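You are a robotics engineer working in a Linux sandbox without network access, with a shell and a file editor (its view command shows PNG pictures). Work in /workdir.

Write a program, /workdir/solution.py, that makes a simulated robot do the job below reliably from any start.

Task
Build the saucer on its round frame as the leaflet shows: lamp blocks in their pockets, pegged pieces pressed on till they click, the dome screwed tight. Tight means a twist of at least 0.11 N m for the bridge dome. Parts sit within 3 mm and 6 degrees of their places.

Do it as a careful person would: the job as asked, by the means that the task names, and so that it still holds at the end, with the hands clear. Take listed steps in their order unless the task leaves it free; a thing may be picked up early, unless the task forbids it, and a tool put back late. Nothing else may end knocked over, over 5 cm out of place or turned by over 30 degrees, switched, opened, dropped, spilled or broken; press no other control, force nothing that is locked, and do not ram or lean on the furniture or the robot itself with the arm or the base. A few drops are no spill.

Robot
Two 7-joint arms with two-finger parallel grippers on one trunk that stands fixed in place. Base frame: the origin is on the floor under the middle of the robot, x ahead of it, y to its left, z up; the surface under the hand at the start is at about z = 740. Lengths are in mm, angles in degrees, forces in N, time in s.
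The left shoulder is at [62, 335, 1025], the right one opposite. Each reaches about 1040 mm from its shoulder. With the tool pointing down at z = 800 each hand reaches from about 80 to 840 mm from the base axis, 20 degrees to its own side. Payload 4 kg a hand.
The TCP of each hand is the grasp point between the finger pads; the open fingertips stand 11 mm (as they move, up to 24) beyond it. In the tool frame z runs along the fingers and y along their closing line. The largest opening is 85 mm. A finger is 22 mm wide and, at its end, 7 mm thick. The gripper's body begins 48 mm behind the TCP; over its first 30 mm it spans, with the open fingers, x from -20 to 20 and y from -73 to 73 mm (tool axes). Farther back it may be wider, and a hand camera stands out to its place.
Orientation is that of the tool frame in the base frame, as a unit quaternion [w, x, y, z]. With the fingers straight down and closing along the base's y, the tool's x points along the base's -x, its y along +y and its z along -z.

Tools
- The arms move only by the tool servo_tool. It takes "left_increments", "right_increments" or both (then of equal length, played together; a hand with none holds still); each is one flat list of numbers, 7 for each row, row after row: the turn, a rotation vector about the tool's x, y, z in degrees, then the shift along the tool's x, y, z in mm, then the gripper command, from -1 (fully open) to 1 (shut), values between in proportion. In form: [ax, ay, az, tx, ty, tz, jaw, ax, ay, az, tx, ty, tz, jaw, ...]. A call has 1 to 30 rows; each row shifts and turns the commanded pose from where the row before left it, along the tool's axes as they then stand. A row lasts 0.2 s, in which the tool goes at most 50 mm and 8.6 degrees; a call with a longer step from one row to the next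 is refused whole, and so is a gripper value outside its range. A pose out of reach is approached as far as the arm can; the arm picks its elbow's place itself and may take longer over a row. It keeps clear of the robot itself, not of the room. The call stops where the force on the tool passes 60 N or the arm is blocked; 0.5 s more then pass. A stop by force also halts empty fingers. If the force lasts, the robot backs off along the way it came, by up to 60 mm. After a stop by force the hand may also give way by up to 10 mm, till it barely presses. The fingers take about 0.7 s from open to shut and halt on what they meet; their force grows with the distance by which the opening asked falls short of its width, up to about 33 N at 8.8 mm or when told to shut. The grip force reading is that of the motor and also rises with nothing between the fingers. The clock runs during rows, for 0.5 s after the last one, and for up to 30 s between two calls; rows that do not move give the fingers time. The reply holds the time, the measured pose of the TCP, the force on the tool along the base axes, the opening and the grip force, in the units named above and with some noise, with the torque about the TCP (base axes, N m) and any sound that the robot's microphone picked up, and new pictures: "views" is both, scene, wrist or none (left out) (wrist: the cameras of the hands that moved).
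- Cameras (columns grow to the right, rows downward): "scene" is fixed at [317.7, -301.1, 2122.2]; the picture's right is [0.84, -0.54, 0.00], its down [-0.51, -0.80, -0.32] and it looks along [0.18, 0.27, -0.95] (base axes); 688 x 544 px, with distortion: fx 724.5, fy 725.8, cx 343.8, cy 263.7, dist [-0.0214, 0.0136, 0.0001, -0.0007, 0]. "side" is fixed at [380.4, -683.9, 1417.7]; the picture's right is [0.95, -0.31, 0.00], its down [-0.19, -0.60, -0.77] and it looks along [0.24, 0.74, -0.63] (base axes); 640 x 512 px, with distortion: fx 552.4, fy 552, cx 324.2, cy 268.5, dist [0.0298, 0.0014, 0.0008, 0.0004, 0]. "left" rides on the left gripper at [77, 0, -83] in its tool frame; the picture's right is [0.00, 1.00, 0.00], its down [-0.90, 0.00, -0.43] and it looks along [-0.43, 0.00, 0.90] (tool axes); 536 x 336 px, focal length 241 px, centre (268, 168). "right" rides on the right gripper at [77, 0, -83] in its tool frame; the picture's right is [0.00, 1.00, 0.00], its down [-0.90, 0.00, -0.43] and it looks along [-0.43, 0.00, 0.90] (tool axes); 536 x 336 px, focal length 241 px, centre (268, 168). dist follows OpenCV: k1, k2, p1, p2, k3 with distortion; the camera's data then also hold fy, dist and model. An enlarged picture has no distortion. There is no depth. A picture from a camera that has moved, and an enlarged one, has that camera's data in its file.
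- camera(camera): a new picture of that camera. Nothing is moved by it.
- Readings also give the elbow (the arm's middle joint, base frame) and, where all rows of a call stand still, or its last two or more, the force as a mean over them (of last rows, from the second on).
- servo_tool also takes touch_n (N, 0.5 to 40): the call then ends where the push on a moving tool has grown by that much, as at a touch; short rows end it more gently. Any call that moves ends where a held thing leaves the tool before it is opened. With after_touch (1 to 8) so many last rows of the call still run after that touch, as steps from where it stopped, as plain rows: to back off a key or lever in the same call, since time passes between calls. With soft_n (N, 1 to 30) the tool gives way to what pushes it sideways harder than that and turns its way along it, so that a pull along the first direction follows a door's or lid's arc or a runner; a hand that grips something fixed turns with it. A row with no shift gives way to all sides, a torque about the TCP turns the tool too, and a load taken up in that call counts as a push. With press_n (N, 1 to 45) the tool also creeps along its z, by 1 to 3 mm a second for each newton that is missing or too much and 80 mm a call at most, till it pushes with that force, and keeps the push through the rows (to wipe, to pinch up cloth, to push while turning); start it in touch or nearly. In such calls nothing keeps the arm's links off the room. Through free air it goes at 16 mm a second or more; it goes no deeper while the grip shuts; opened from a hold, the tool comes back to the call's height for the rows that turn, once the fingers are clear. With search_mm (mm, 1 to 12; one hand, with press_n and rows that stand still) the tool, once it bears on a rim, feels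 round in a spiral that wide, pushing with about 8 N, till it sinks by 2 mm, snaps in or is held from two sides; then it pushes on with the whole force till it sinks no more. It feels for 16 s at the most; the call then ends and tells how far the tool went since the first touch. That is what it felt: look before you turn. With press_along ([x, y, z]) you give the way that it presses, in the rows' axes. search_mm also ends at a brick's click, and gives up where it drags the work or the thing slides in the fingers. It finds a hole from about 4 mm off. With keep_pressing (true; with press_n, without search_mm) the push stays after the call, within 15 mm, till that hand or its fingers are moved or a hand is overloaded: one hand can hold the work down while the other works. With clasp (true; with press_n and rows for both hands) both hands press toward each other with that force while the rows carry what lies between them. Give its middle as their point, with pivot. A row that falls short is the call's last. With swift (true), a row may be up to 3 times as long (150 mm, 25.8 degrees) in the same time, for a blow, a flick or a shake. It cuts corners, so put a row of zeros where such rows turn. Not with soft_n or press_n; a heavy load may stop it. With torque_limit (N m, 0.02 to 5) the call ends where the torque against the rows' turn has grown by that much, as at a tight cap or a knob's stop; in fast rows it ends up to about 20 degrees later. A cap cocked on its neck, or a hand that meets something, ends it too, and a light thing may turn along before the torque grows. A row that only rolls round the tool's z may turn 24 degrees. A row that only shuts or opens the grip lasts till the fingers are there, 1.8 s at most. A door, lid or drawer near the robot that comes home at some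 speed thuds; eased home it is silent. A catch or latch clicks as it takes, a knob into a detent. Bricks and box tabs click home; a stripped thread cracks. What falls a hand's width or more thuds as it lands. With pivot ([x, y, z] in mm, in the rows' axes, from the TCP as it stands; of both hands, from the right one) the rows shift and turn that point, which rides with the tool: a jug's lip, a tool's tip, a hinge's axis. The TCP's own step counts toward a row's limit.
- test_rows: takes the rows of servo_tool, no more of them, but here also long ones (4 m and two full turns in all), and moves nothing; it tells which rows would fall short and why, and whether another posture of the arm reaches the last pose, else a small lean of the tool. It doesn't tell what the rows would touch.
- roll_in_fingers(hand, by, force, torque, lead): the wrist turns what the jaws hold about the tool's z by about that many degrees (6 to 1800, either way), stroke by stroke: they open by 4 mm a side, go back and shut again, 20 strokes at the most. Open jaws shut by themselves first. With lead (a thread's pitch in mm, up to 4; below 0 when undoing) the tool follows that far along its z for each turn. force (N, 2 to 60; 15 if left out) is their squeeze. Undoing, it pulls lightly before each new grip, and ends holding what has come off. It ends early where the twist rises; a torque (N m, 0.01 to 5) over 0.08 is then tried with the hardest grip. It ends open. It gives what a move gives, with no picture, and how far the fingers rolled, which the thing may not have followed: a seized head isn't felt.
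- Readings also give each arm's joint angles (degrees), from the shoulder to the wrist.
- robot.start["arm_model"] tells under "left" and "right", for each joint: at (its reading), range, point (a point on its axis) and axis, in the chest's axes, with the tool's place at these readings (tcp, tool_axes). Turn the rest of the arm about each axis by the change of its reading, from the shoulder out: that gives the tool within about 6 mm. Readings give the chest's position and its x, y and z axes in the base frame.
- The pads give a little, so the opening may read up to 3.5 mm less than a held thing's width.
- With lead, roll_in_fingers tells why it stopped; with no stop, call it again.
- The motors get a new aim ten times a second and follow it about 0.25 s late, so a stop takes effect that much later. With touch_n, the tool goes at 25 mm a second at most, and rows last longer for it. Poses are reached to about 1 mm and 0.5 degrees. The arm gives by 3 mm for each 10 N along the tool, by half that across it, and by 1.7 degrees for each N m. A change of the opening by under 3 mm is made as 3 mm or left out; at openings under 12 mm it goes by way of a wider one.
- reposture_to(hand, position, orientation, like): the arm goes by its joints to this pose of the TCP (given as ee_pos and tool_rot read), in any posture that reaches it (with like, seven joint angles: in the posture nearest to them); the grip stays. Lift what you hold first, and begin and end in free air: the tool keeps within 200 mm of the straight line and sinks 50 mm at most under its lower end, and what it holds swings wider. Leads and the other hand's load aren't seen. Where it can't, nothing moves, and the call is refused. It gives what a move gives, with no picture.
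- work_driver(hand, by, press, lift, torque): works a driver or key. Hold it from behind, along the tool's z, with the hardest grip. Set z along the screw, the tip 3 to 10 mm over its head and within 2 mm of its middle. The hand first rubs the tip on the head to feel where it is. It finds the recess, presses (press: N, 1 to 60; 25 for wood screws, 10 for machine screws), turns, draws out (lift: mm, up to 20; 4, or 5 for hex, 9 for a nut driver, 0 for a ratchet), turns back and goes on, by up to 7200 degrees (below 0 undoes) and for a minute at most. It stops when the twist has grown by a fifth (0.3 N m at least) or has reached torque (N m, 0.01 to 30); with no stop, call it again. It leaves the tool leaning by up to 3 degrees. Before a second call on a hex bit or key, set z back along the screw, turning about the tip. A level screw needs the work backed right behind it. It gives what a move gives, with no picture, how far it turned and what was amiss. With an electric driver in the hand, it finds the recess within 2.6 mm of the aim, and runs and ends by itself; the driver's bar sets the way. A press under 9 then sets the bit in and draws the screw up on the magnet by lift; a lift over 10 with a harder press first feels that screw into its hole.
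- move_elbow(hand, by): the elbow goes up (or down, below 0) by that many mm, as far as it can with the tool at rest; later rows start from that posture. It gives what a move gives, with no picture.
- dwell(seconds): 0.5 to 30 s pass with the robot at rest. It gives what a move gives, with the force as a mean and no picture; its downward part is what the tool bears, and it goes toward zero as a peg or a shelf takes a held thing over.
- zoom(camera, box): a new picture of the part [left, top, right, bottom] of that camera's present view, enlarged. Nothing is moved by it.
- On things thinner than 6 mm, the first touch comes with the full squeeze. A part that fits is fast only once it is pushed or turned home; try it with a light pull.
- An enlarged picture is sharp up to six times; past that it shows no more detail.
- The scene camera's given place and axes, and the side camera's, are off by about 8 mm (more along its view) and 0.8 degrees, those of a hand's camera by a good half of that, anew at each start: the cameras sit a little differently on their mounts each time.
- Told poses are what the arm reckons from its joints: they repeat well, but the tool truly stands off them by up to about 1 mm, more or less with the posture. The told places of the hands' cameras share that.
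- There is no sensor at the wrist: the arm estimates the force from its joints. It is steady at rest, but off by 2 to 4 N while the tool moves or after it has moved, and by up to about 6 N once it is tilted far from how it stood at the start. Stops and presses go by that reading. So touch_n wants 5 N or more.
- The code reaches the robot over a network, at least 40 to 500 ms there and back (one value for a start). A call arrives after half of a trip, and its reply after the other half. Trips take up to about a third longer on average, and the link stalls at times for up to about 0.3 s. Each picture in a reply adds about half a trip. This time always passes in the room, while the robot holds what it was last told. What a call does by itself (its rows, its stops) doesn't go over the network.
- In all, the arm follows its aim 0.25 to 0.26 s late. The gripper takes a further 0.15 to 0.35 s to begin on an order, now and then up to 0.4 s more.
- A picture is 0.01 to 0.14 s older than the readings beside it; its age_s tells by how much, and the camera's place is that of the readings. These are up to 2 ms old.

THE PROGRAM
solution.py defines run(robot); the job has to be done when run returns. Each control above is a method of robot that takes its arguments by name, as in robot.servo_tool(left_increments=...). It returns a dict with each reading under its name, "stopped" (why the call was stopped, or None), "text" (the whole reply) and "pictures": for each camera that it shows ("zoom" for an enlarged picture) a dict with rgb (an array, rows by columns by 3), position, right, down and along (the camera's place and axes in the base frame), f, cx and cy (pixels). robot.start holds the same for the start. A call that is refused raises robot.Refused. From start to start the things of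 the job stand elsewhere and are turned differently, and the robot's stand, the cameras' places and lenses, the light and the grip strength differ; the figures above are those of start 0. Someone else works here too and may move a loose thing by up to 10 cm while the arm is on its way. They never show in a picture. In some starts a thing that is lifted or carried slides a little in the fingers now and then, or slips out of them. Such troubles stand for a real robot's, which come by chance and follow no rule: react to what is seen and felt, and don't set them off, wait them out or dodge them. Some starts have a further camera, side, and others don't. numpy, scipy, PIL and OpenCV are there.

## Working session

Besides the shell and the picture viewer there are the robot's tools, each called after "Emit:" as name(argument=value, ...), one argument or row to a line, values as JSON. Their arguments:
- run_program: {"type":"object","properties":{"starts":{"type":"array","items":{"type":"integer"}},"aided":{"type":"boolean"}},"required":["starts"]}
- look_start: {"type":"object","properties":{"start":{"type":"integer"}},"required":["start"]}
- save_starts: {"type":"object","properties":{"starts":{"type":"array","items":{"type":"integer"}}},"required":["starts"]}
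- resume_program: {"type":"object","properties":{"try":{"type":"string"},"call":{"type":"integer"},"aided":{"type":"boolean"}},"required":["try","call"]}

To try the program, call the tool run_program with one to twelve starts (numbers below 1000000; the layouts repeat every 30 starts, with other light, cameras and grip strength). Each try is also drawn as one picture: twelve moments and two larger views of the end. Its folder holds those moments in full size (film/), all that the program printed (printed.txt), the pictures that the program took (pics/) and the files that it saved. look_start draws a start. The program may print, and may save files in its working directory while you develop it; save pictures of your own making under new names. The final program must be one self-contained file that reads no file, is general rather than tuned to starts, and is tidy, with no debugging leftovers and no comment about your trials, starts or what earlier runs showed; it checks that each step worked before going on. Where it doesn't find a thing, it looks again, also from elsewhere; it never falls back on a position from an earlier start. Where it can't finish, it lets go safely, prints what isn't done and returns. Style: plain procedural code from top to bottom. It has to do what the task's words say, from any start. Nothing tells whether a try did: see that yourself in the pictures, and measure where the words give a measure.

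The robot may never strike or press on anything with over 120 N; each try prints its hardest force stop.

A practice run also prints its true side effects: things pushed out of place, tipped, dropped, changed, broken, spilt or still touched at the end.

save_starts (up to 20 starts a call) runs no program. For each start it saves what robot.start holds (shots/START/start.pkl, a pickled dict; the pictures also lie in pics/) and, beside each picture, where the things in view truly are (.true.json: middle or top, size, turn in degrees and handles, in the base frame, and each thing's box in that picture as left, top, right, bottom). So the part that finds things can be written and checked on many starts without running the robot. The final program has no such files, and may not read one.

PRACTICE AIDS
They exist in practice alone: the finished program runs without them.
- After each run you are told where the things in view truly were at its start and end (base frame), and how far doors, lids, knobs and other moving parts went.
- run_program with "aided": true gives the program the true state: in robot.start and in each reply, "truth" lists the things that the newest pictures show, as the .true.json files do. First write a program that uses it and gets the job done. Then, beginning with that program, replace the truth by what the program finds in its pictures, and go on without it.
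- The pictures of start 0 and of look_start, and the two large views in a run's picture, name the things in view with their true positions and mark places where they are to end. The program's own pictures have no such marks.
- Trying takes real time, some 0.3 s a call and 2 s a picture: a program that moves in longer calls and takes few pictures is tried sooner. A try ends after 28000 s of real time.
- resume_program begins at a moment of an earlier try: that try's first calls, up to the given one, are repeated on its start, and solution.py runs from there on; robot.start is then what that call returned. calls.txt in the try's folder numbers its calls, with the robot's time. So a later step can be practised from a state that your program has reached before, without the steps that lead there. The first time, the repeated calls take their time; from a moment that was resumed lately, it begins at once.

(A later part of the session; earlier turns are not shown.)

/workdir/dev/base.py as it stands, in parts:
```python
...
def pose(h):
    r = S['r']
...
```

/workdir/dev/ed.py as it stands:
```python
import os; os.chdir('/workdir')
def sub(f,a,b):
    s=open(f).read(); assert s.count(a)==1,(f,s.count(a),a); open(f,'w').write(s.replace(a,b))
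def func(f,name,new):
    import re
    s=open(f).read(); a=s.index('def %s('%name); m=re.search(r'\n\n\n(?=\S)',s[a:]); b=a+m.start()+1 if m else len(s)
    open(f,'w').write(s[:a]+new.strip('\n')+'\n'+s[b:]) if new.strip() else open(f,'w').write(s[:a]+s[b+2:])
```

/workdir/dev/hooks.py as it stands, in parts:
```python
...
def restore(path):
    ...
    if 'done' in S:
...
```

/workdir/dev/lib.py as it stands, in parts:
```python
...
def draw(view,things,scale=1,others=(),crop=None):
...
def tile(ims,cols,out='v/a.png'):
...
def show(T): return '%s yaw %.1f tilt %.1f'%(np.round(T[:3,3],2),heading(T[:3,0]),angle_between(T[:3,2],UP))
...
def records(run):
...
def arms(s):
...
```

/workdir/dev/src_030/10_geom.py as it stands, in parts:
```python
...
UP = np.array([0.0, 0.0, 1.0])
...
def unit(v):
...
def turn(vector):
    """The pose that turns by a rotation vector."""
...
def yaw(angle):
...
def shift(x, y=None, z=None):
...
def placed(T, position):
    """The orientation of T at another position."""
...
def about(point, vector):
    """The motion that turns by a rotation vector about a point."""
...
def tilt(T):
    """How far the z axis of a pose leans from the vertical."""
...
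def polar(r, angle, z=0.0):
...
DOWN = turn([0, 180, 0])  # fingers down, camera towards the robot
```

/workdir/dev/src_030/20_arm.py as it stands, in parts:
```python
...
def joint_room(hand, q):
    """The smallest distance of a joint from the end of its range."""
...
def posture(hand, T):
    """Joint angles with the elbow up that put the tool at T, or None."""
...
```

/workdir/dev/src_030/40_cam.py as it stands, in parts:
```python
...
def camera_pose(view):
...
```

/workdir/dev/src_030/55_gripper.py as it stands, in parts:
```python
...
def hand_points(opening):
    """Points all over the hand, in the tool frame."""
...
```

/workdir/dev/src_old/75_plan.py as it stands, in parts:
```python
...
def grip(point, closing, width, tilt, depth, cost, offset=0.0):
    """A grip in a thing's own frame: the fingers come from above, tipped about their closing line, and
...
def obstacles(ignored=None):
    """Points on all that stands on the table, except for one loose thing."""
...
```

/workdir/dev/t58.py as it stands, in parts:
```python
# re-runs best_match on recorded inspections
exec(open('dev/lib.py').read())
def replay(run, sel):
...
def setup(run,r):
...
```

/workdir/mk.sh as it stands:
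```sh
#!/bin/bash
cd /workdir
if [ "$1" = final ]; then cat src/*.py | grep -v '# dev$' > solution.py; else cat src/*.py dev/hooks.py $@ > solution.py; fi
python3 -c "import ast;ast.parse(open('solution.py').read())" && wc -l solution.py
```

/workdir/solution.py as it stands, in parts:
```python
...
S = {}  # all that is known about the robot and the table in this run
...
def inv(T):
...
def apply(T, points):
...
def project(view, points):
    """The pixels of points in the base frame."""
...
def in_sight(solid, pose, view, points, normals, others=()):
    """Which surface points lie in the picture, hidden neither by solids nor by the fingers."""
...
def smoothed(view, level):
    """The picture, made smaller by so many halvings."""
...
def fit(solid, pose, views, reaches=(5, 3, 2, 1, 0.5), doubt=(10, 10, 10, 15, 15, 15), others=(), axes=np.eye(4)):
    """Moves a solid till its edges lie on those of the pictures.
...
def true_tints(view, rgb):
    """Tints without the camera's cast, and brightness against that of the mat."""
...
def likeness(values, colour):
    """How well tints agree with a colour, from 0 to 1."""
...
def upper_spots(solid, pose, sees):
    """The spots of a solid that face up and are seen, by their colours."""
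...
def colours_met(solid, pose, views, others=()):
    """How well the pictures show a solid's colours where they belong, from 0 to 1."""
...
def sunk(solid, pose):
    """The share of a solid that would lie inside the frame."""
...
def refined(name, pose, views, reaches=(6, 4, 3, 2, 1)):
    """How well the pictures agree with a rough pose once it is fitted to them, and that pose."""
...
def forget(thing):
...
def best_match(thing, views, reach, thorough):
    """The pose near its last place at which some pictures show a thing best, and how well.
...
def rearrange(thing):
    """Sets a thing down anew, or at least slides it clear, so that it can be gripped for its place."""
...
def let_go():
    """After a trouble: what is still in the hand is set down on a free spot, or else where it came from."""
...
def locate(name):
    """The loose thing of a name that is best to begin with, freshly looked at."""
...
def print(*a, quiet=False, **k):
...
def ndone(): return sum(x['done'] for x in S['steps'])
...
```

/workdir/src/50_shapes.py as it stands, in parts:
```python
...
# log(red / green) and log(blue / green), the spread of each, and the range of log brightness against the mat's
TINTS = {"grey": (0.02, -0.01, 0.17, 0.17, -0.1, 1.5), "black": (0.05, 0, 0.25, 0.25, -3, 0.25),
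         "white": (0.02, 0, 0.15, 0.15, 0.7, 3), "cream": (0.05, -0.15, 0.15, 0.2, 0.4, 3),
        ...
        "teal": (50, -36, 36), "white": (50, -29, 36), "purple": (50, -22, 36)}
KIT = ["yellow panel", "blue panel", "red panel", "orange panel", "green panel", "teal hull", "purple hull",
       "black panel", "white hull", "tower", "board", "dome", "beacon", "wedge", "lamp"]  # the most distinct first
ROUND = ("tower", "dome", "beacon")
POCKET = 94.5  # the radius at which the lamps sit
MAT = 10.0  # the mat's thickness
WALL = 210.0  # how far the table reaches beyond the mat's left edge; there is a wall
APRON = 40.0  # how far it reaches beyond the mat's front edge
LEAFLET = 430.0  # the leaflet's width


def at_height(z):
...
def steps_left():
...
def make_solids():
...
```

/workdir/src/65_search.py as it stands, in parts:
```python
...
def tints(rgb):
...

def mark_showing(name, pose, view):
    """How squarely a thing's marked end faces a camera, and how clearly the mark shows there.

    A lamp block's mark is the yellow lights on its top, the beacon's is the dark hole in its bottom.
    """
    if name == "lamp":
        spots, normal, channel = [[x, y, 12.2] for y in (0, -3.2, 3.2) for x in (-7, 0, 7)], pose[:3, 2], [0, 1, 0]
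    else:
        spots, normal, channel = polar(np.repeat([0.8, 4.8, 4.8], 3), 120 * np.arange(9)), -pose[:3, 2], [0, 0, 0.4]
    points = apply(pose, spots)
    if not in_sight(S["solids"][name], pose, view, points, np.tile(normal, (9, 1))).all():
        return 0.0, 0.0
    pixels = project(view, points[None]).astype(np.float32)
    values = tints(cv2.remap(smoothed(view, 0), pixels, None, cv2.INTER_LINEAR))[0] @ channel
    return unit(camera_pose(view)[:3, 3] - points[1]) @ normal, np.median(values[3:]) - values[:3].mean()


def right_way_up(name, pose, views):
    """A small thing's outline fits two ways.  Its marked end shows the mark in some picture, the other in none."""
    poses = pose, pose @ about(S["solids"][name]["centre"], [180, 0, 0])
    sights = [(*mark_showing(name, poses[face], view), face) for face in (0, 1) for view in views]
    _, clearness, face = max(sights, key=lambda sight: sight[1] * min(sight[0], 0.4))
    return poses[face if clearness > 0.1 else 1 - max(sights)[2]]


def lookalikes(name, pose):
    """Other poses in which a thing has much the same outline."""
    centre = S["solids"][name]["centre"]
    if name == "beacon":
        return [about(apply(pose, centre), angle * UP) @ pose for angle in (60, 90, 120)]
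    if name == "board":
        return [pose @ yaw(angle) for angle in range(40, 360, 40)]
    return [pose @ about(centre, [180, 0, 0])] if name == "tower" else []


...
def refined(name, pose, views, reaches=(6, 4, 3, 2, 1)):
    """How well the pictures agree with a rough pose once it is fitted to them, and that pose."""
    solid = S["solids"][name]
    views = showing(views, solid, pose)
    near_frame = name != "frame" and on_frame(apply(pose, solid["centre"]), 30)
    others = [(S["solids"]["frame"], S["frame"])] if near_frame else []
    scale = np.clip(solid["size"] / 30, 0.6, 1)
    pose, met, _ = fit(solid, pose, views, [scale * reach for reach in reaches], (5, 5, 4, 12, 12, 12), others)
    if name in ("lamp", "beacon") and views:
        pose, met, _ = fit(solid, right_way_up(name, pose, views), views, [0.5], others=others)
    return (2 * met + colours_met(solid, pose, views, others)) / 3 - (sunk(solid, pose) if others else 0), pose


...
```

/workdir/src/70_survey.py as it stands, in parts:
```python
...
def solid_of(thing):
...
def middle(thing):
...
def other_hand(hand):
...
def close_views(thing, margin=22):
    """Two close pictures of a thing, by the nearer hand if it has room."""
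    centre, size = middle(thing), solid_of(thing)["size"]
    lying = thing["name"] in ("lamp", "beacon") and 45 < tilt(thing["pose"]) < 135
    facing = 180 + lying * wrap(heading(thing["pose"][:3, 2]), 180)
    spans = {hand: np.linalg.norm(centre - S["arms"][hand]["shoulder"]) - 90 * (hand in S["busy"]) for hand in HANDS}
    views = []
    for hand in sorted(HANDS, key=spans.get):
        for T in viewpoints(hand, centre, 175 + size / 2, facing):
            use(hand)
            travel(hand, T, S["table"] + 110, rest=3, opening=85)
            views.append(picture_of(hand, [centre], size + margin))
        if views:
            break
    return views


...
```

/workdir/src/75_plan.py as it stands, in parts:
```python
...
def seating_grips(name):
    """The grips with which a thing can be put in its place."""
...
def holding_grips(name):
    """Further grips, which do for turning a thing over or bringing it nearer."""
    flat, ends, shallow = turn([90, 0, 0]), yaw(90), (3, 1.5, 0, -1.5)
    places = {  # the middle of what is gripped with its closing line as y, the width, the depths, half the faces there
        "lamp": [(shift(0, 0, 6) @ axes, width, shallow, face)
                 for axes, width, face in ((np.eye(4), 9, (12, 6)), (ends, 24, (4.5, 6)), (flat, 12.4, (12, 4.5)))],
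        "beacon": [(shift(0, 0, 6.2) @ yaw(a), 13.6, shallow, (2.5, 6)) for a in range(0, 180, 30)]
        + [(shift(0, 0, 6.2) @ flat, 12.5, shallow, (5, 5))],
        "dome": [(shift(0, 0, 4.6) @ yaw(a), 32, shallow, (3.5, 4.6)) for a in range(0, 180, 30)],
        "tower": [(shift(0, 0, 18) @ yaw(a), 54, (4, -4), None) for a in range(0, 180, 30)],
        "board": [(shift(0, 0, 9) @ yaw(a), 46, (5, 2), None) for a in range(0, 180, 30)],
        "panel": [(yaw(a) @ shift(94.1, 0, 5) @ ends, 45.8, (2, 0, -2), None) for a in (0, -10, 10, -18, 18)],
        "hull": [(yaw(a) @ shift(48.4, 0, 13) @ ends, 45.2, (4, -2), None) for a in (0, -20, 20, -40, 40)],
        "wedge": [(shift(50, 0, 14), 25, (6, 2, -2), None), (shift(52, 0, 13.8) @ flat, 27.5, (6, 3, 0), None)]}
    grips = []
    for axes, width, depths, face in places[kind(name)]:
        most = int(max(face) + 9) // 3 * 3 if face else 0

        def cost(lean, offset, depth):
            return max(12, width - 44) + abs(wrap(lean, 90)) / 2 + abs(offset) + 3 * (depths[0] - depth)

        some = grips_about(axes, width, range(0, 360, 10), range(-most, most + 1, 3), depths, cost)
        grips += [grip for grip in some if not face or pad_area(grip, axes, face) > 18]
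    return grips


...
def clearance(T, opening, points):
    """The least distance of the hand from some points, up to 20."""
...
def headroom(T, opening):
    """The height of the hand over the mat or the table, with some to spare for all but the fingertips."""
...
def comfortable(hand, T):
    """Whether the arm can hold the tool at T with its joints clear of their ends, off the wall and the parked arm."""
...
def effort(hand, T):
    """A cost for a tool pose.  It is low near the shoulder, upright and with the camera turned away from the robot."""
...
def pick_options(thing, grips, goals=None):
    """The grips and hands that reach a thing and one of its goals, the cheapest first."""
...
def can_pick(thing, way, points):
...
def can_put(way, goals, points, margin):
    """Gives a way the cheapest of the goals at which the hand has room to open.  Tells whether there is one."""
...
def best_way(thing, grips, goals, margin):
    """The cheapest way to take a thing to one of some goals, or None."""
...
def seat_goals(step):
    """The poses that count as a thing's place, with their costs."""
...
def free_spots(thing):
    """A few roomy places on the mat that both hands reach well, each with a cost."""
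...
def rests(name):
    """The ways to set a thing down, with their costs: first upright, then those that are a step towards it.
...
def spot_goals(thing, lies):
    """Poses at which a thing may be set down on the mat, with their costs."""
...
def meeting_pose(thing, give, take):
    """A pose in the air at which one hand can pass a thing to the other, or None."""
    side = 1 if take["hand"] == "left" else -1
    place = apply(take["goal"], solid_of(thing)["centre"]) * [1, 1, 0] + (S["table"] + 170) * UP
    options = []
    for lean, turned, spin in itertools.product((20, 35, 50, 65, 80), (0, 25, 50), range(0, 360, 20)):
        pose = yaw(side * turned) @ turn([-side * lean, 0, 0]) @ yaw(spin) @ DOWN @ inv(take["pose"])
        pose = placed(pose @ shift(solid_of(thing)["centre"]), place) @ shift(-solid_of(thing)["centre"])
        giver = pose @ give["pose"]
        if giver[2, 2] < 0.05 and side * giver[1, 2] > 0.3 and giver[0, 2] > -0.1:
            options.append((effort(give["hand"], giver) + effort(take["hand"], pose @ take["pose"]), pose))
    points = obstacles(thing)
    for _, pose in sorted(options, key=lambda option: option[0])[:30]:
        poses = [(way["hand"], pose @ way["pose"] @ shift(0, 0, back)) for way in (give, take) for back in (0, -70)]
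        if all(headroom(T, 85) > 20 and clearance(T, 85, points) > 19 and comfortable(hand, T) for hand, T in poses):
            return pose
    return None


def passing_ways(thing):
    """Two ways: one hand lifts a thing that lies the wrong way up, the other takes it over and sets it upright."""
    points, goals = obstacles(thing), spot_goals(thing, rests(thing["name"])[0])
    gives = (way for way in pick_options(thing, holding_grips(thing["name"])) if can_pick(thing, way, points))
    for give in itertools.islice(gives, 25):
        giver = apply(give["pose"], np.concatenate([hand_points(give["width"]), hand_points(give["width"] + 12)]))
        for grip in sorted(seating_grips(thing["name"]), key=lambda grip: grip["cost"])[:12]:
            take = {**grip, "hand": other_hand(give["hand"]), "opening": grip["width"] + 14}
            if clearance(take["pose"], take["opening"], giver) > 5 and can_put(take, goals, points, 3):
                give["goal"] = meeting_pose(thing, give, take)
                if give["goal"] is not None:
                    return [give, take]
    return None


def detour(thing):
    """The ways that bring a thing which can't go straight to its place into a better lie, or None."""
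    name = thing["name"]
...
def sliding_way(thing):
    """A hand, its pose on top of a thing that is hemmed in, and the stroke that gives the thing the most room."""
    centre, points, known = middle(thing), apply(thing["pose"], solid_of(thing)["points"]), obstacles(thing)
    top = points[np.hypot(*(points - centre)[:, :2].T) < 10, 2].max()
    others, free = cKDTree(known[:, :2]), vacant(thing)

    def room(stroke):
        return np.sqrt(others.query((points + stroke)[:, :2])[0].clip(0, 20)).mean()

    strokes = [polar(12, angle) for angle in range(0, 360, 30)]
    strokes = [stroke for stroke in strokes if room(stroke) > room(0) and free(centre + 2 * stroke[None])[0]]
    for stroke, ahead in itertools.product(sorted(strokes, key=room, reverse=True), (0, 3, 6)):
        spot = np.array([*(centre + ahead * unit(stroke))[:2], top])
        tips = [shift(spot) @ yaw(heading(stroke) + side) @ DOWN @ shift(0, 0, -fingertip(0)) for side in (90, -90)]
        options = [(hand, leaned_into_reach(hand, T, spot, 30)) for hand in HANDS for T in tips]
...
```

```bash
cd /workdir && grep -n -A28 "^7 yellow" runs/031_start887/notes.txt | cut -c1-200; grep -n "def tower_pieces" -A3 runs/031_start887/solution.py; cat > dev/t65.py <<'EOF'
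exec(open('dev/t58.py').read().split("if __name__")[0])
run='031_start887'; ims=[]
R=records(run)
for i in (166,):
    r=R[i]; setup(run,r); sol=S['solids'][r[1]]
    sc,p=best_match(r[4],r[2],28)
    for q in (r[3][0][1],p):
        o=[(S['solids']['frame'],S['frame'])]
        print(refined(r[1],q,r[2])[0],show(inv(S['frame'])@q),fit(sol,q,r[2],[1],others=o)[1],colours_met(sol,q,r[2],o),sunk(sol,q))
        ims+=[draw(v,[(sol,q)]) for v in r[2]]
tile(ims,2)
r=R[274]; setup(run,r); sol=S['solids']['tower']; q=r[3][0][1]
for view in r[2]:
        spots = upper_spots(sol, q, lambda points, normals: in_sight(sol, q, view, points, normals))
        for colour, points in spots.items():
            u, v = np.round(project(view, points)).astype(int).T
            t=true_tints(view, smoothed(view, 0)[v, u])
            print('  ',colour,len(t),np.percentile(t,[15,50,85],axis=0).T.round(2).tolist(),likeness(t,colour).mean().round(2), apply(inv(q),points)[:5].round(1).tolist())
print(fit(sol,q,r[2],[1])[1])
EOF
OMP_NUM_THREADS=1 python3 dev/t65.py
```

```text
332:7 yellow panel t 1146.7 cpu 150
333-    inspect yellow panel left 0.92 [322.11, 321.16, 758.27] 0.62  [0.51, 0.7, -0.44]
334-    mat 0.86 [-2.26, 1.45]
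335-    sits 302.57 -5.34 81.88
336-    pregrasp left 8.5 61.8 4.86 0.96 [0.06, 0.01, -0.19]
337-    down None [0.55, -0.36, 0.24] [-0.1, -0.1, 3.3]
338-    gap 45.2 45.8 [-0.1, 0.0, 3.5]
339-    held 45.2 0.95 [-0.22, -0.5, 0.77] [-0.19, -0.05, -0.12]
340-DROPPED yellow panel [-6.0, 93.0, 37.0]
341-yellow panel: the arm was stopped on its way
342-it slipped out of the fingers
343-    tumbled 0.7 15 0.77
344-    inspect yellow panel left 0.76 [462.65, 47.64, 771.09] 178.0 FALLEN [-0.28, -4.65, -0.1]
345-    inspect yellow panel left 0.78 [462.63, 47.92, 771.24] 176.12  [-0.02, 0.26, 0.06]
346-    sits 4.83 7.62 178.49
347-    slide left [0.0, 12.0, 0.0] 0.0 stopped in row 11 (left hand): the force on the tool changed by as much as was asked; the commanded pose now lies on the row's line, as far along as the tool go
348-    slid None [-0.24, 12.21, -2.76] [-0.1, -1.1, 3.3]
349-    tumbled 0.52 79 0.84
350-    inspect yellow panel left 0.83 [462.52, 51.8, 771.41] 13.94  [-0.12, -8.09, 0.17]
351-    sits 2.9 7.84 14.05
352-    pregrasp left 0.0 61.8 14.14 0.93 [0.11, 0.24, -0.33]
353-    down None [-0.09, 0.09, -2.03] [-1.7, -0.3, 3.0]
354-    gap 46.4 45.8 [-1.6, -0.2, 3.0]
355-    follows [-1.32, 0.06, 1.08]
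356-    follows [-1.47, -0.01, 0.97]
357-    held 46.4 0.91 [-0.43, -0.18, 0.33] [1.17, 0.04, -0.67]
358-    held 46.4 0.9 [0.0, -0.03, -0.04] [0.22, 0.03, -0.01]
359-    frame 0.89 [-1.53, 0.0, 1.04] 0.06
360-    room 1.76 True 1.39
681:def tower_pieces():
682-    return [drum([(26.5, 0), (27, 0.5), (27, 34.6), (25, 36.6)], "grey"), drum([(24.5, 0), (24.5, 22)], "grey", -1),
683-            drum([(3.4, 0), (3.4, 36.6)], "black", 1)]
684-
    tumbled 0.55 0.75 14.91
0.5508168601011297 [ 5.12 -3.72 22.12] yaw 97.2 tilt 176.1 0.3806008807805663 0.8691722 0.0
0.7498962812282383 [ 4.45  2.01 -6.56] yaw 97.5 tilt 14.9 0.7916877589461981 0.6745095 0.0
   grey 37 [[0.01, 0.01, 0.02], [-0.01, 0.0, 0.01], [0.57, 0.78, 0.8]] 0.97 [[-25.6, -8.8, 34.6], [-23.2, -4.0, 36.6], [-20.8, -4.0, 36.6], [-18.4, -11.2, 36.6], [-16.0, -20.8, 34.6]]
   black 4 [[-0.07, 0.01, 0.15], [0.05, 0.15, 0.19], [-3.14, -2.99, -2.85]] 0.49 [[-1.6, -1.6, 34.0], [-1.6, 0.8, 34.0], [0.8, -1.6, 34.0], [0.8, 0.8, 34.0]]
   grey 40 [[0.01, 0.01, 0.02], [-0.02, -0.0, 0.0], [0.44, 0.61, 0.72]] 1.0 [[-25.6, -8.8, 34.6], [-23.2, -6.4, 36.6], [-20.8, -11.2, 36.6], [-20.8, 15.2, 34.6], [-18.4, 5.6, 36.6]]
   black 4 [[-0.17, -0.0, 0.03], [-0.13, -0.07, 0.04], [-3.06, -2.93, -2.21]] 0.62 [[-1.6, -1.6, 34.0], [-1.6, 0.8, 34.0], [0.8, -1.6, 34.0], [0.8, 0.8, 34.0]]
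0.8730646626698249
```

View /workdir/v/a.png

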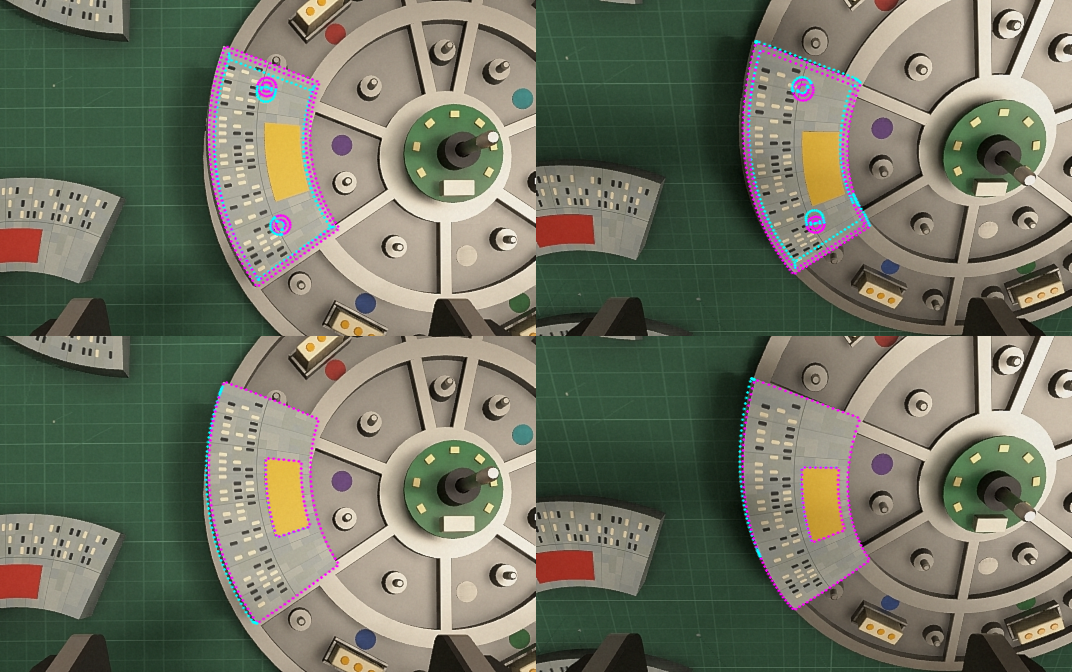

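```bash
cd /workdir && python3 - <<'EOF'
exec(open('dev/ed.py').read())
sub('src/50_shapes.py','"black": (0.05, 0, 0.25, 0.25, -3, 0.25)','"black": (0.05, 0, 0.25, 0.25, -5, 0.25)')
sub('src/50_shapes.py','''ROUND = ("tower", "dome", "beacon")
''','''ROUND = ("tower", "dome", "beacon")
# What marks one end of a thing: spots on the mark, spots beside it, the way that end faces, and the tints that differ.
# A lamp block has yellow lights on top; the beacon and the tower have a dark hollow below.
MARKS = {"lamp": ([[x, 0, 12.2] for x in (-7, 0, 7)], [[x, y, 12.2] for x in (-7, 0, 7) for y in (-3.2, 3.2)],
                  UP, [0, 1, 0]),
         "beacon": (polar(0.8, range(0, 360, 120)), polar(4.8, range(0, 360, 60)), -UP, [0, 0, 0.4]),
         "tower": (polar(22, range(0, 360, 30)), polar(25.7, range(0, 360, 30)), -UP, [0, 0, 0.4])}
''')
func('src/65_search.py','mark_showing','''
def mark_showing(name, pose, view):
    """How squarely a thing's marked end faces a camera, and how clearly the mark shows there."""
    on, beside, way, weights = MARKS[name]
    points, normal = apply(pose, [*on, *beside]), pose[:3, :3] @ way
    if not in_sight(S["solids"][name], pose, view, points, np.tile(normal, (len(points), 1))).all():
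        return 0.0, 0.0
    pixels = project(view, points[None]).astype(np.float32)
    values = tints(cv2.remap(smoothed(view, 0), pixels, None, cv2.INTER_LINEAR))[0] @ weights
    facing = unit(camera_pose(view)[:3, 3] - points.mean(0)) @ normal
    return facing, np.median(values[len(on):]) - values[:len(on)].mean()
''')
func('src/65_search.py','right_way_up','''
def right_way_up(name, pose, views):
    """An outline may fit two ways.  The marked end shows its mark in some picture, the other end in none."""
    poses = pose, pose @ about(S["solids"][name]["centre"], [180, 0, 0])
    sights = [(*mark_showing(name, poses[face], view), face) for face in (0, 1) for view in views]
    _, clearness, face = max(sights, key=lambda sight: sight[1] * min(sight[0], 0.4))
    return poses[face if clearness > 0.1 else 1 - max(sights)[2]]
''')
func('src/65_search.py','lookalikes','''
def lookalikes(name, pose):
    """Other poses in which a thing has much the same outline."""
    if name == "beacon":
        return [about(apply(pose, S["solids"][name]["centre"]), angle * UP) @ pose for angle in (60, 90, 120)]
    return [pose @ yaw(angle) for angle in range(40, 360, 40) if name == "board"]
''')
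sub('src/65_search.py','''    if name in ("lamp", "beacon") and views:''','''    if name in MARKS and views:''')
sub('src/70_survey.py','''lying = thing["name"] in ("lamp", "beacon") and''','''lying = thing["name"] in MARKS and''')
EOF
cat > dev/t66.py <<'EOF'
# the mark test on recorded towers and beacons
exec(open('dev/t58.py').read().split("if __name__")[0])
make_solids()
for name in ('tower','beacon'):
  out=[]
  for run in sorted(glob.glob('runs/03[01]_*'))+sorted(glob.glob('runs/027_*')):
    run=run[5:]
    for r in records(run):
        if r[0]=='inspect' and r[1]==name and r[3] and r[3][0][0]>.7 and len(r[2]):
            S['mount']=r[-1]['mount']; p=r[3][0][1]; fl=p@about(S['solids'][name]['centre'],[180,0,0])
            if 30<tilt(p)<150: continue
            q=p if tilt(p)>90 else fl
            out.append((run,[round(float(mark_showing(name,q,v)[1]),2) for v in r[2]]))
  print(name,*out,sep='\n')
EOF
OMP_NUM_THREADS=1 python3 dev/t66.py | awk '{printf "%s  ", $0} NR%3==0{print ""}'
```

```text
tower  ('030_start747', [-0.05, -0.05])  ('030_start809', [-0.06, -0.04])  
('030_start816', [-0.07, -0.04])  ('030_start842', [-0.07, -0.05])  ('030_start887', [-0.06, -0.02])  
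('030_start911', [-0.05, -0.02])  ('031_start17', [-0.06, -0.05])  ('031_start17', [-0.06, -0.09])  
('031_start17', [-0.06, -0.04])  ('031_start887', [-0.06, -0.04])  ('031_start887', [0.33, 0.41])  
('031_start887', [0.36, 0.4])  ('031_start887', [0.37, 0.38])  ('031_start887', [0.36, 0.4])  
('031_start887', [0.37, 0.39])  ('031_start887', [0.36, 0.39])  ('031_start887', [0.37, 0.4])  
('031_start887', [0.36, 0.39])  ('031_start887', [0.37, 0.39])  ('031_start887', [0.36, 0.4])  
('031_start887', [0.36, 0.4])  ('031_start887', [0.37, 0.39])  ('031_start887', [0.37, 0.41])  
('031_start887', [0.36, 0.39])  ('031_start887', [0.38, 0.4])  ('027_start302', [-0.09, -0.04])  
('027_start334', [-0.06, -0.03])  ('027_start398', [-0.06, -0.04])  ('027_start432', [-0.06, -0.04])  
('027_start464', [-0.06, -0.03])  ('027_start497', [-0.06, -0.03])  ('027_start529', [-0.06, -0.04])  
('027_start561', [-0.06, -0.03])  ('027_start592', [-0.07, -0.03])  ('027_start623', [-0.06, -0.03])  
('027_start655', [-0.03, -0.05])  beacon  ('030_start747', [0.0, -0.0])  
('030_start809', [0.0, -0.01])  ('030_start809', [-0.0, -0.0])  ('030_start816', [0.01, -0.0])  
('030_start816', [-0.0, 0.01])  ('030_start842', [-0.01, 0.03])  ('030_start887', [-0.0, 0.01])  
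('030_start887', [-0.01, 0.0])  ('030_start911', [-0.0, 0.01])  ('030_start911', [-0.0, 0.0])  
('031_start17', [-0.0, -0.0])  ('031_start17', [-0.01, 0.0])  ('027_start334', [0.0, -0.01])  
('027_start334', [-0.01, 0.01])  ('027_start366', [-0.0, 0.02])  ('027_start366', [-0.0, 0.0])  
('027_start366', [-0.0, 0.01])  ('027_start366', [-0.0, 0.01])  ('027_start366', [-0.0, 0.01])  
('027_start398', [-0.01, 0.02])  ('027_start432', [0.0, 0.02])  ('027_start464', [-0.0, 0.0])  
('027_start464', [0.0, 0.0])  ('027_start464', [-0.0, 0.01])  ('027_start464', [-0.0, 0.01])  
('027_start497', [-0.0, 0.01])  ('027_start529', [-0.0, 0.0])  ('027_start561', [-0.0, 0.02])  
('027_start561', [-0.0, 0.03])  ('027_start592', [-0.01, -0.0])  ('027_start623', [0.0, 0.01])  
('027_start655', [-0.01, 0.01])  
```

```bash
cd /workdir && cat > dev/t67.py <<'EOF'
# can the planner right each thing from each lie?
exec(open('dev/lib.py').read())
arms(887)
steps_of={'board':6,'red panel':9,'teal hull':13,'wedge':16,'tower':17,'dome':18,'beacon':19}
lies={'board':[(180,0),(0,180),(0,150),(150,0),(0,-150),(60,0),(0,90)],'red panel':[(180,0),(0,-173),(0,90),(0,-90)],'teal hull':[(180,0),(0,90),(0,-90),(90,0)],'wedge':[(180,0),(0,170),(90,0),(125,0)],'tower':[(0,180),(0,90)],'dome':[(0,180),(0,155),(0,140),(0,90)],'beacon':[(0,180),(0,90)]}
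for name in sys.argv[1].split(','):
    name=name.replace('_',' ')
    restore('runs/030_start887/cp%02d.pkl'%steps_of[name]); step=steps_left()[0]
    thing=[t for t in S['loose'] if t['name']==name][0]; sol=solid_of(thing); spot=free_spots(thing)[0][0]
    for lie in lies[name]:
        res=[]
        for spin in (0,100,230):
            pose=yaw(spin)@turn([*lie,0])@shift(-sol['centre'])
            thing['pose']=shift(spot)@shift(0,0,-apply(pose,sol['points'])[:,2].min())@pose
            t=time.process_time()
            w=best_way(thing,seating_grips(name),seat_goals(step),.7)
            ways=None if w else detour(thing)
            res.append(('direct' if w else 'NONE' if not ways else 'pass' if len(ways)>1 else 'to%d'%round(tilt(ways[0]['goal'])))+' %.0fs'%(time.process_time()-t))
        print(name,lie,res,flush=True)
EOF
(OMP_NUM_THREADS=1 python3 dev/t67.py board,red_panel,beacon > /tmp/a.txt &  OMP_NUM_THREADS=1 python3 dev/t67.py teal_hull,wedge,tower,dome > /tmp/b.txt; wait); cat /tmp/a.txt /tmp/b.txt
```

```text
board (180, 0) ['pass 1s', 'pass 1s', 'pass 1s']
board (0, 180) ['pass 1s', 'pass 1s', 'pass 1s']
board (0, 150) ['NONE 1s', 'NONE 1s', 'NONE 1s']
board (150, 0) ['pass 0s', 'pass 0s', 'pass 0s']
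board (0, -150) ['NONE 1s', 'NONE 1s', 'NONE 1s']
board (60, 0) ['to10 1s', 'to0 0s', 'direct 0s']
board (0, 90) ['to0 0s', 'to0 0s', 'to20 0s']
red panel (180, 0) ['NONE 1s', 'NONE 1s', 'NONE 1s']
red panel (0, -173) ['NONE 1s', 'NONE 1s', 'NONE 1s']
red panel (0, 90) ['NONE 0s', 'NONE 0s', 'NONE 0s']
red panel (0, -90) ['NONE 0s', 'NONE 0s', 'NONE 0s']
beacon (0, 180) ['to120 4s', 'to120 3s', 'to120 3s']
beacon (0, 90) ['to25 0s', 'to25 0s', 'to25 0s']
teal hull (180, 0) ['NONE 1s', 'NONE 1s', 'NONE 1s']
teal hull (0, 90) ['to0 0s', 'to0 0s', 'pass 1s']
teal hull (0, -90) ['NONE 0s', 'NONE 0s', 'NONE 0s']
teal hull (90, 0) ['to0 0s', 'to0 0s', 'to0 0s']
wedge (180, 0) ['pass 0s', 'pass 0s', 'pass 0s']
wedge (0, 170) ['pass 0s', 'pass 0s', 'pass 0s']
wedge (90, 0) ['pass 0s', 'pass 0s', 'pass 0s']
wedge (125, 0) ['pass 0s', 'pass 0s', 'pass 0s']
tower (0, 180) ['pass 5s', 'pass 5s', 'pass 5s']
tower (0, 90) ['to0 0s', 'to0 0s', 'to0 0s']
dome (0, 180) ['NONE 4s', 'NONE 3s', 'NONE 3s']
dome (0, 155) ['pass 1s', 'pass 2s', 'pass 2s']
dome (0, 140) ['pass 1s', 'pass 1s', 'pass 1s']
dome (0, 90) ['to0 0s', 'to0 0s', 'to20 1s']
```

```bash
cd /workdir && python3 - <<'EOF'
exec(open('dev/ed.py').read())
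func('src/75_plan.py','passing_ways','''
def passing_ways(thing):
    """Two ways: one hand lifts a thing that lies the wrong way up, the other takes it over and sets it upright."""
    name, points = thing["name"], obstacles(thing)
    goals, grips = spot_goals(thing, rests(name)[0]), seating_grips(name) + holding_grips(name)
    from_above = sorted((grip for grip in grips if grip["pose"][2, 2] < -0.9), key=lambda grip: grip["cost"])[:90]
    gives = (way for way in pick_options(thing, holding_grips(name)) if can_pick(thing, way, points))
    for give in itertools.islice(gives, 60):
        giver = apply(give["pose"], np.concatenate([hand_points(give["width"]), hand_points(give["width"] + 12)]))
        takes = ({**grip, "hand": other_hand(give["hand"]), "opening": grip["width"] + 14} for grip in from_above)
        for take in itertools.islice((way for way in takes if clearance(way["pose"], way["opening"], giver) > 5), 4):
            if can_put(take, goals, points, 3):
                give["goal"] = meeting_pose(thing, give, take)
                if give["goal"] is not None:
                    return [give, take]
    return None
''')
sub('src/75_plan.py','itertools.product((20, 35, 50, 65, 80), (0, 25, 50)','itertools.product((20, 35, 50, 65, 80, 90), (0, 25, 50)')
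sub('src/75_plan.py','''        "panel": [(yaw(a) @ shift(94.1, 0, 5) @ ends, 45.8, (2, 0, -2), None) for a in (0, -10, 10, -18, 18)],
        "hull": [(yaw(a) @ shift(48.4, 0, 13) @ ends, 45.2, (4, -2), None) for a in (0, -20, 20, -40, 40)],''',
'''        "panel": [(yaw(a) @ shift(94.1, 0, 5) @ ends, 45.8, (2, 0, -2), None) for a in (0, -10, 10, -18, 18)]
        + [(yaw(a) @ shift(r, 0, high / 2) @ flat, high, (3,), None)
           for a in (0, -20, 20) for r, high in ((80, 14.6), (108, 11))],
        "hull": [(yaw(a) @ shift(48.4, 0, 13) @ ends, 45.2, (4, -2), None) for a in (0, -20, 20, -40, 40)]
        + [(yaw(a) @ shift(r, 0, high / 2) @ flat, high, (3,), None)
           for a in (0, -40, 40) for r, high in ((36, 28), (62, 25.5))],''')
sub('src/75_plan.py','if room(stroke) > room(0) and','if room(stroke) >= room(0) and')
EOF
(OMP_NUM_THREADS=1 python3 dev/t67.py board,red_panel,beacon > /tmp/a.txt &  OMP_NUM_THREADS=1 python3 dev/t67.py teal_hull,wedge,tower,dome > /tmp/b.txt; wait); cat /tmp/a.txt /tmp/b.txt
```

```text
board (180, 0) ['pass 0s', 'pass 0s', 'pass 0s']
board (0, 180) ['pass 0s', 'pass 0s', 'pass 0s']
board (0, 150) ['pass 0s', 'pass 0s', 'pass 0s']
board (150, 0) ['pass 0s', 'pass 0s', 'pass 0s']
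board (0, -150) ['pass 0s', 'pass 0s', 'pass 0s']
board (60, 0) ['to10 1s', 'to0 0s', 'direct 0s']
board (0, 90) ['to0 0s', 'to0 0s', 'to20 0s']
red panel (180, 0) ['NONE 45s', 'NONE 46s', 'NONE 48s']
red panel (0, -173) ['NONE 39s', 'NONE 44s', 'NONE 47s']
red panel (0, 90) ['pass 4s', 'pass 4s', 'pass 3s']
red panel (0, -90) ['pass 0s', 'pass 0s', 'pass 0s']
beacon (0, 180) ['to120 4s', 'to120 3s', 'to120 3s']
beacon (0, 90) ['to25 0s', 'to25 0s', 'to25 0s']
teal hull (180, 0) ['NONE 23s', 'NONE 23s', 'NONE 22s']
teal hull (0, 90) ['to0 0s', 'to0 0s', 'pass 2s']
teal hull (0, -90) ['pass 0s', 'pass 0s', 'pass 0s']
teal hull (90, 0) ['to0 0s', 'to0 0s', 'to0 0s']
wedge (180, 0) ['pass 0s', 'pass 0s', 'pass 0s']
wedge (0, 170) ['pass 0s', 'pass 0s', 'pass 0s']
wedge (90, 0) ['pass 0s', 'pass 0s', 'pass 0s']
wedge (125, 0) ['pass 0s', 'pass 0s', 'pass 0s']
tower (0, 180) ['pass 0s', 'pass 0s', 'pass 0s']
tower (0, 90) ['to0 0s', 'to0 0s', 'to0 0s']
dome (0, 180) ['pass 3s', 'pass 2s', 'pass 2s']
dome (0, 155) ['pass 1s', 'pass 1s', 'pass 1s']
dome (0, 140) ['pass 1s', 'pass 1s', 'pass 1s']
dome (0, 90) ['to0 0s', 'to0 0s', 'to20 1s']
```

```bash
cd /workdir && cat > dev/t68.py <<'EOF'
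exec(open('dev/lib.py').read())
arms(887); name='red panel'
restore('runs/030_start887/cp09.pkl'); step=steps_left()[0]
thing=[t for t in S['loose'] if t['name']==name][0]; sol=solid_of(thing); spot=free_spots(thing)[0][0]
pose=turn([180,0,0])@shift(-sol['centre'])
thing['pose']=shift(spot)@shift(0,0,-apply(pose,sol['points'])[:,2].min())@pose
_m=meeting_pose; N=[0]
def meeting_pose(thing,give,take):
    side = 1 if take["hand"] == "left" else -1
    place = apply(take["goal"], solid_of(thing)["centre"]) * [1, 1, 0] + (S["table"] + 170) * UP
    options = []
    for lean, turned, spin in itertools.product((20, 35, 50, 65, 80,90), (0, 25, 50), range(0, 360, 20)):
        pose = yaw(side * turned) @ turn([-side * lean, 0, 0]) @ yaw(spin) @ DOWN @ inv(take["pose"])
        pose = placed(pose @ shift(solid_of(thing)["centre"]), place) @ shift(-solid_of(thing)["centre"])
        giver = pose @ give["pose"]
        if giver[2, 2] < 0.05 and side * giver[1, 2] > 0.3 and giver[0, 2] > -0.1:
            options.append((effort(give["hand"], giver) + effort(take["hand"], pose @ take["pose"]), pose))
    out=[]
    for _, pose in sorted(options, key=lambda option: option[0])[:30:4]:
        poses = [(way["hand"], pose @ way["pose"] @ shift(0, 0, back)) for way in (give, take) for back in (0, -70)]
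        out.append(''.join('h' if headroom(T,85)<=20 else 'p' if posture(h,T) is None else 'j' if joint_room(h,posture(h,T))<6 else '.' if comfortable(h,T) else 'c' for h,T in poses))
    print(place,give['hand'],give['pose'][:3,2],take['pose'][:3,2],len(options),out); N[0]+=1
    if N[0]>12: sys.exit()
passing_ways(thing)
EOF
OMP_NUM_THREADS=1 python3 dev/t68.py
```

```text
[452.4  166.92 908.83] left [-0. -0.  1.] [ 0. -0. -1.] 18 ['cc..', 'cc..', 'ccjj', 'jjp.', '.c..']
[452.4  166.92 908.83] left [-0. -0.  1.] [-0.  0. -1.] 18 ['cc..', 'cc..', 'cc..', '.c..', '.c..']
[452.4  166.92 908.83] left [-0. -0.  1.] [ 0.02 -0.08 -1.  ] 12 ['.c..', '.c..', 'jjp.']
[452.4  166.92 908.83] left [-0. -0.  1.] [ 0.02 -0.08 -1.  ] 12 ['.c..', '.c..', '.c..']
[452.4  166.92 908.83] left [-0. -0.  1.] [-0.  0. -1.] 18 ['.c..', 'jc..', '.cp.', 'ccp.', '.c..']
[452.4  166.92 908.83] left [-0. -0.  1.] [ 0. -0. -1.] 18 ['cc..', '.c..', '.cjj', '.c..', '.c..']
[452.4  166.92 908.83] left [-0.  0.  1.] [ 0.  0. -1.] 18 ['.c..', 'cc..', '.c..', '.c..', '.c..']
[452.4  166.92 908.83] left [-0.  0.  1.] [-0. -0. -1.] 18 ['.c..', '.c..', '.c..', '.c..', 'cc..']
[452.4  166.92 908.83] left [-0.  0.  1.] [-0. -0. -1.] 18 ['.c..', 'cc..', 'cc..', '.c..', 'jj..']
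[452.4  166.92 908.83] left [-0.  0.  1.] [ 0.  0. -1.] 18 ['cc..', 'cc..', '.c..', '.c..', '.cp.']
[452.4  166.92 908.83] left [-0.  0.  1.] [-0.02 -0.08 -1.  ] 12 ['.c..', 'cc..', 'cc..']
[452.4  166.92 908.83] left [-0.  0.  1.] [-0.02 -0.08 -1.  ] 12 ['.c..', 'cc..', '.c..']
[452.4  166.92 908.83] left [-0.  0.  1.] [ 0. -0. -1.] 18 ['.c..', 'cc..', 'cc..', '.c..', 'ccjj']
```

```bash
cd /workdir && python3 - <<'EOF'
exec(open('dev/ed.py').read())
func('src/75_plan.py','meeting_pose','''
def meeting_pose(thing, give, take):
    """A pose in the air at which one hand can pass a thing to the other, or None.

    It lies over the place where the thing is to be set down, or else nearer to the robot's middle.
    """
    side, centre, points = 1 if take["hand"] == "left" else -1, solid_of(thing)["centre"], obstacles(thing)
    x, y, _ = apply(take["goal"], centre)
    for place in ((x, y, 170), (x, y / 3, 190), (500, -30, 190)):
        options = []
        for lean, turned, spin in itertools.product((20, 35, 50, 65, 80, 90), (0, 25, 50), range(0, 360, 20)):
            pose = yaw(side * turned) @ turn([-side * lean, 0, 0]) @ yaw(spin) @ DOWN @ inv(take["pose"])
            pose = placed(pose, place + S["table"] * UP) @ shift(-centre)
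            giver = pose @ give["pose"]
            if giver[2, 2] < 0.05 and side * giver[1, 2] > 0.3 and giver[0, 2] > -0.1:
                options.append((effort(give["hand"], giver) + effort(take["hand"], pose @ take["pose"]), pose))
        for _, pose in sorted(options, key=lambda option: option[0])[:30]:
            poses = [(way["hand"], pose @ way["pose"] @ shift(0, 0, back)) for way in (give, take) for back in (0, -70)]
            if all(headroom(T, 85) > 20 and clearance(T, 85, points) > 19 and comfortable(h, T) for h, T in poses):
                return pose
    return None
''')
EOF
(OMP_NUM_THREADS=1 python3 dev/t67.py red_panel,dome > /tmp/a.txt &  OMP_NUM_THREADS=1 python3 dev/t67.py teal_hull,wedge,tower > /tmp/b.txt; wait); cat /tmp/a.txt /tmp/b.txt
```

```text
red panel (180, 0) ['pass 1s', 'pass 0s', 'pass 0s']
red panel (0, -173) ['pass 0s', 'pass 0s', 'pass 0s']
red panel (0, 90) ['pass 4s', 'pass 3s', 'pass 3s']
red panel (0, -90) ['pass 0s', 'pass 0s', 'pass 0s']
dome (0, 180) ['pass 2s', 'pass 2s', 'pass 2s']
dome (0, 155) ['pass 1s', 'pass 1s', 'pass 1s']
dome (0, 140) ['pass 1s', 'pass 1s', 'pass 1s']
dome (0, 90) ['to0 0s', 'to0 0s', 'to20 1s']
teal hull (180, 0) ['pass 0s', 'pass 0s', 'pass 0s']
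teal hull (0, 90) ['to0 0s', 'to0 0s', 'pass 2s']
teal hull (0, -90) ['pass 0s', 'pass 0s', 'pass 0s']
teal hull (90, 0) ['to0 0s', 'to0 0s', 'to0 0s']
wedge (180, 0) ['pass 0s', 'pass 0s', 'pass 0s']
wedge (0, 170) ['pass 0s', 'pass 0s', 'pass 0s']
wedge (90, 0) ['pass 0s', 'pass 0s', 'pass 0s']
wedge (125, 0) ['pass 0s', 'pass 0s', 'pass 0s']
tower (0, 180) ['pass 0s', 'pass 0s', 'pass 0s']
tower (0, 90) ['to0 0s', 'to0 0s', 'to0 0s']
```

```bash
cd /workdir && cat > dev/flip.py <<'EOF'

# stress test: lays things down the wrong way up before their step
import random
_install = install
FLIPPED = set()
def lay(thing, lie):
    name = thing["name"]; points = obstacles(thing)
    goals, grips = spot_goals(thing, [(turn(lie), 0)]), seating_grips(name) + holding_grips(name)
    way = best_way(thing, grips, goals, 3)
    if way: return [way]
    below = sorted((g for g in grips if (turn(lie) @ g["pose"])[2, 2] < -0.9), key=lambda g: g["cost"])[:90]
    gives = (w for w in pick_options(thing, grips) if can_pick(thing, w, points))
    for give in itertools.islice(gives, 60):
        giver = apply(give["pose"], np.concatenate([hand_points(give["width"]), hand_points(give["width"] + 12)]))
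        takes = ({**g, "hand": other_hand(give["hand"]), "opening": g["width"] + 14} for g in below)
        for take in itertools.islice((w for w in takes if clearance(w["pose"], w["opening"], giver) > 5 and clearance(w["pose"], w["opening"], solid_of(thing)["points"]) > 1.5), 8):
            if can_put(take, goals, points, 3):
                give["goal"] = meeting_pose(thing, give, take)
                if give["goal"] is not None: return [give, take]
def install(step):
    global detour
    k, name = ndone(), step["name"]
    if k not in FLIPPED and k in LIES:
        FLIPPED.add(k)
        rng = random.Random(int(S["reply"]["time"] * 10))
        lie = rng.choice(LIES[k]); keepd = detour
        try:
            thing = locate(name)
            ways = lay(thing, [*lie, 0])
            print("FLIP", name, lie, ways and len(ways), quiet=True)
            if ways:
                detour = lambda t: ways
                rearrange(thing)
                S["dropped"].add(name); solid_of(thing).pop("templates", None)
                if rng.random() < 0.6: forget(thing)
                else: thing.update(fallen=True, pose=shift(middle(thing) + [20, -15, 0] - solid_of(thing)["centre"]))
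                print("FLIPPED", S["reply"]["time"], quiet=True)
        except Failed as e:
            print("FLIP FAILED", e); let_go()
        finally:
            detour = keepd
    _install(step)
EOF
cat > dev/cfg_flip.py <<'EOF'
LIES = {6: [(180, 0), (0, 180), (0, 150)], 7: [(0, -173)], 13: [(180, 0), (180, 0), (0, 90)], 16: [(180, 0), (0, 170)], 17: [(0, 180), (0, 180), (0, 90)], 18: [(0, 180), (0, 180), (0, 90)], 19: [(0, 180), (0, 180), (0, 90)]}
EOF
./mk.sh dev/flip.py dev/cfg_flip.py && python3 dev/lint.py solution.py | head -20
```

```text
2604 solution.py
unused globals: ['os', 'DEBUG', 'CALLS', 'restore']
UNDEFINED attempt ['trouble']
UNDEFINED call ['refusal']
shadows evenly ['keep']
shadows visible_edges ['keep']
shadows upper_spots ['keep']
shadows template ['keep']
UNDEFINED install ['trouble']
unused local install ['t']
UNDEFINED install ['e']
shadows install ['detour']
long 1567 167 note("inspect", name, views and views[0]["hand"], score, apply(pose, s
long 1652 138 note("found frame", score, pose[:3, 3], heading(pose[:3, 0]), max([0] 
long 2019 137 note("pregrasp", hand, way["cost"], way["opening"], 180 - tilt(tool(ha
long 2086 162 note("held", gap(hand), met, apply(inv(T) @ pose, solid["centre"]) - a
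long 2199 146 note("detour", [(w["hand"], w["width"], round(w["cost"], 1), w["goal"]
long 2292 154 note("press", newtons, [l for l in S["reply"]["text"].splitlines() if 
long 2320 203 note("roll", [l for l in reply["text"].splitlines() if not l.startswit
long 2354 140 note("touch", S["reply"]["stopped"] is not None, tool(hand)[:3, 3] - l
long 2527 128 if isinstance(x, dict): return {k: strip(v) for k, v in x.items() if k
```

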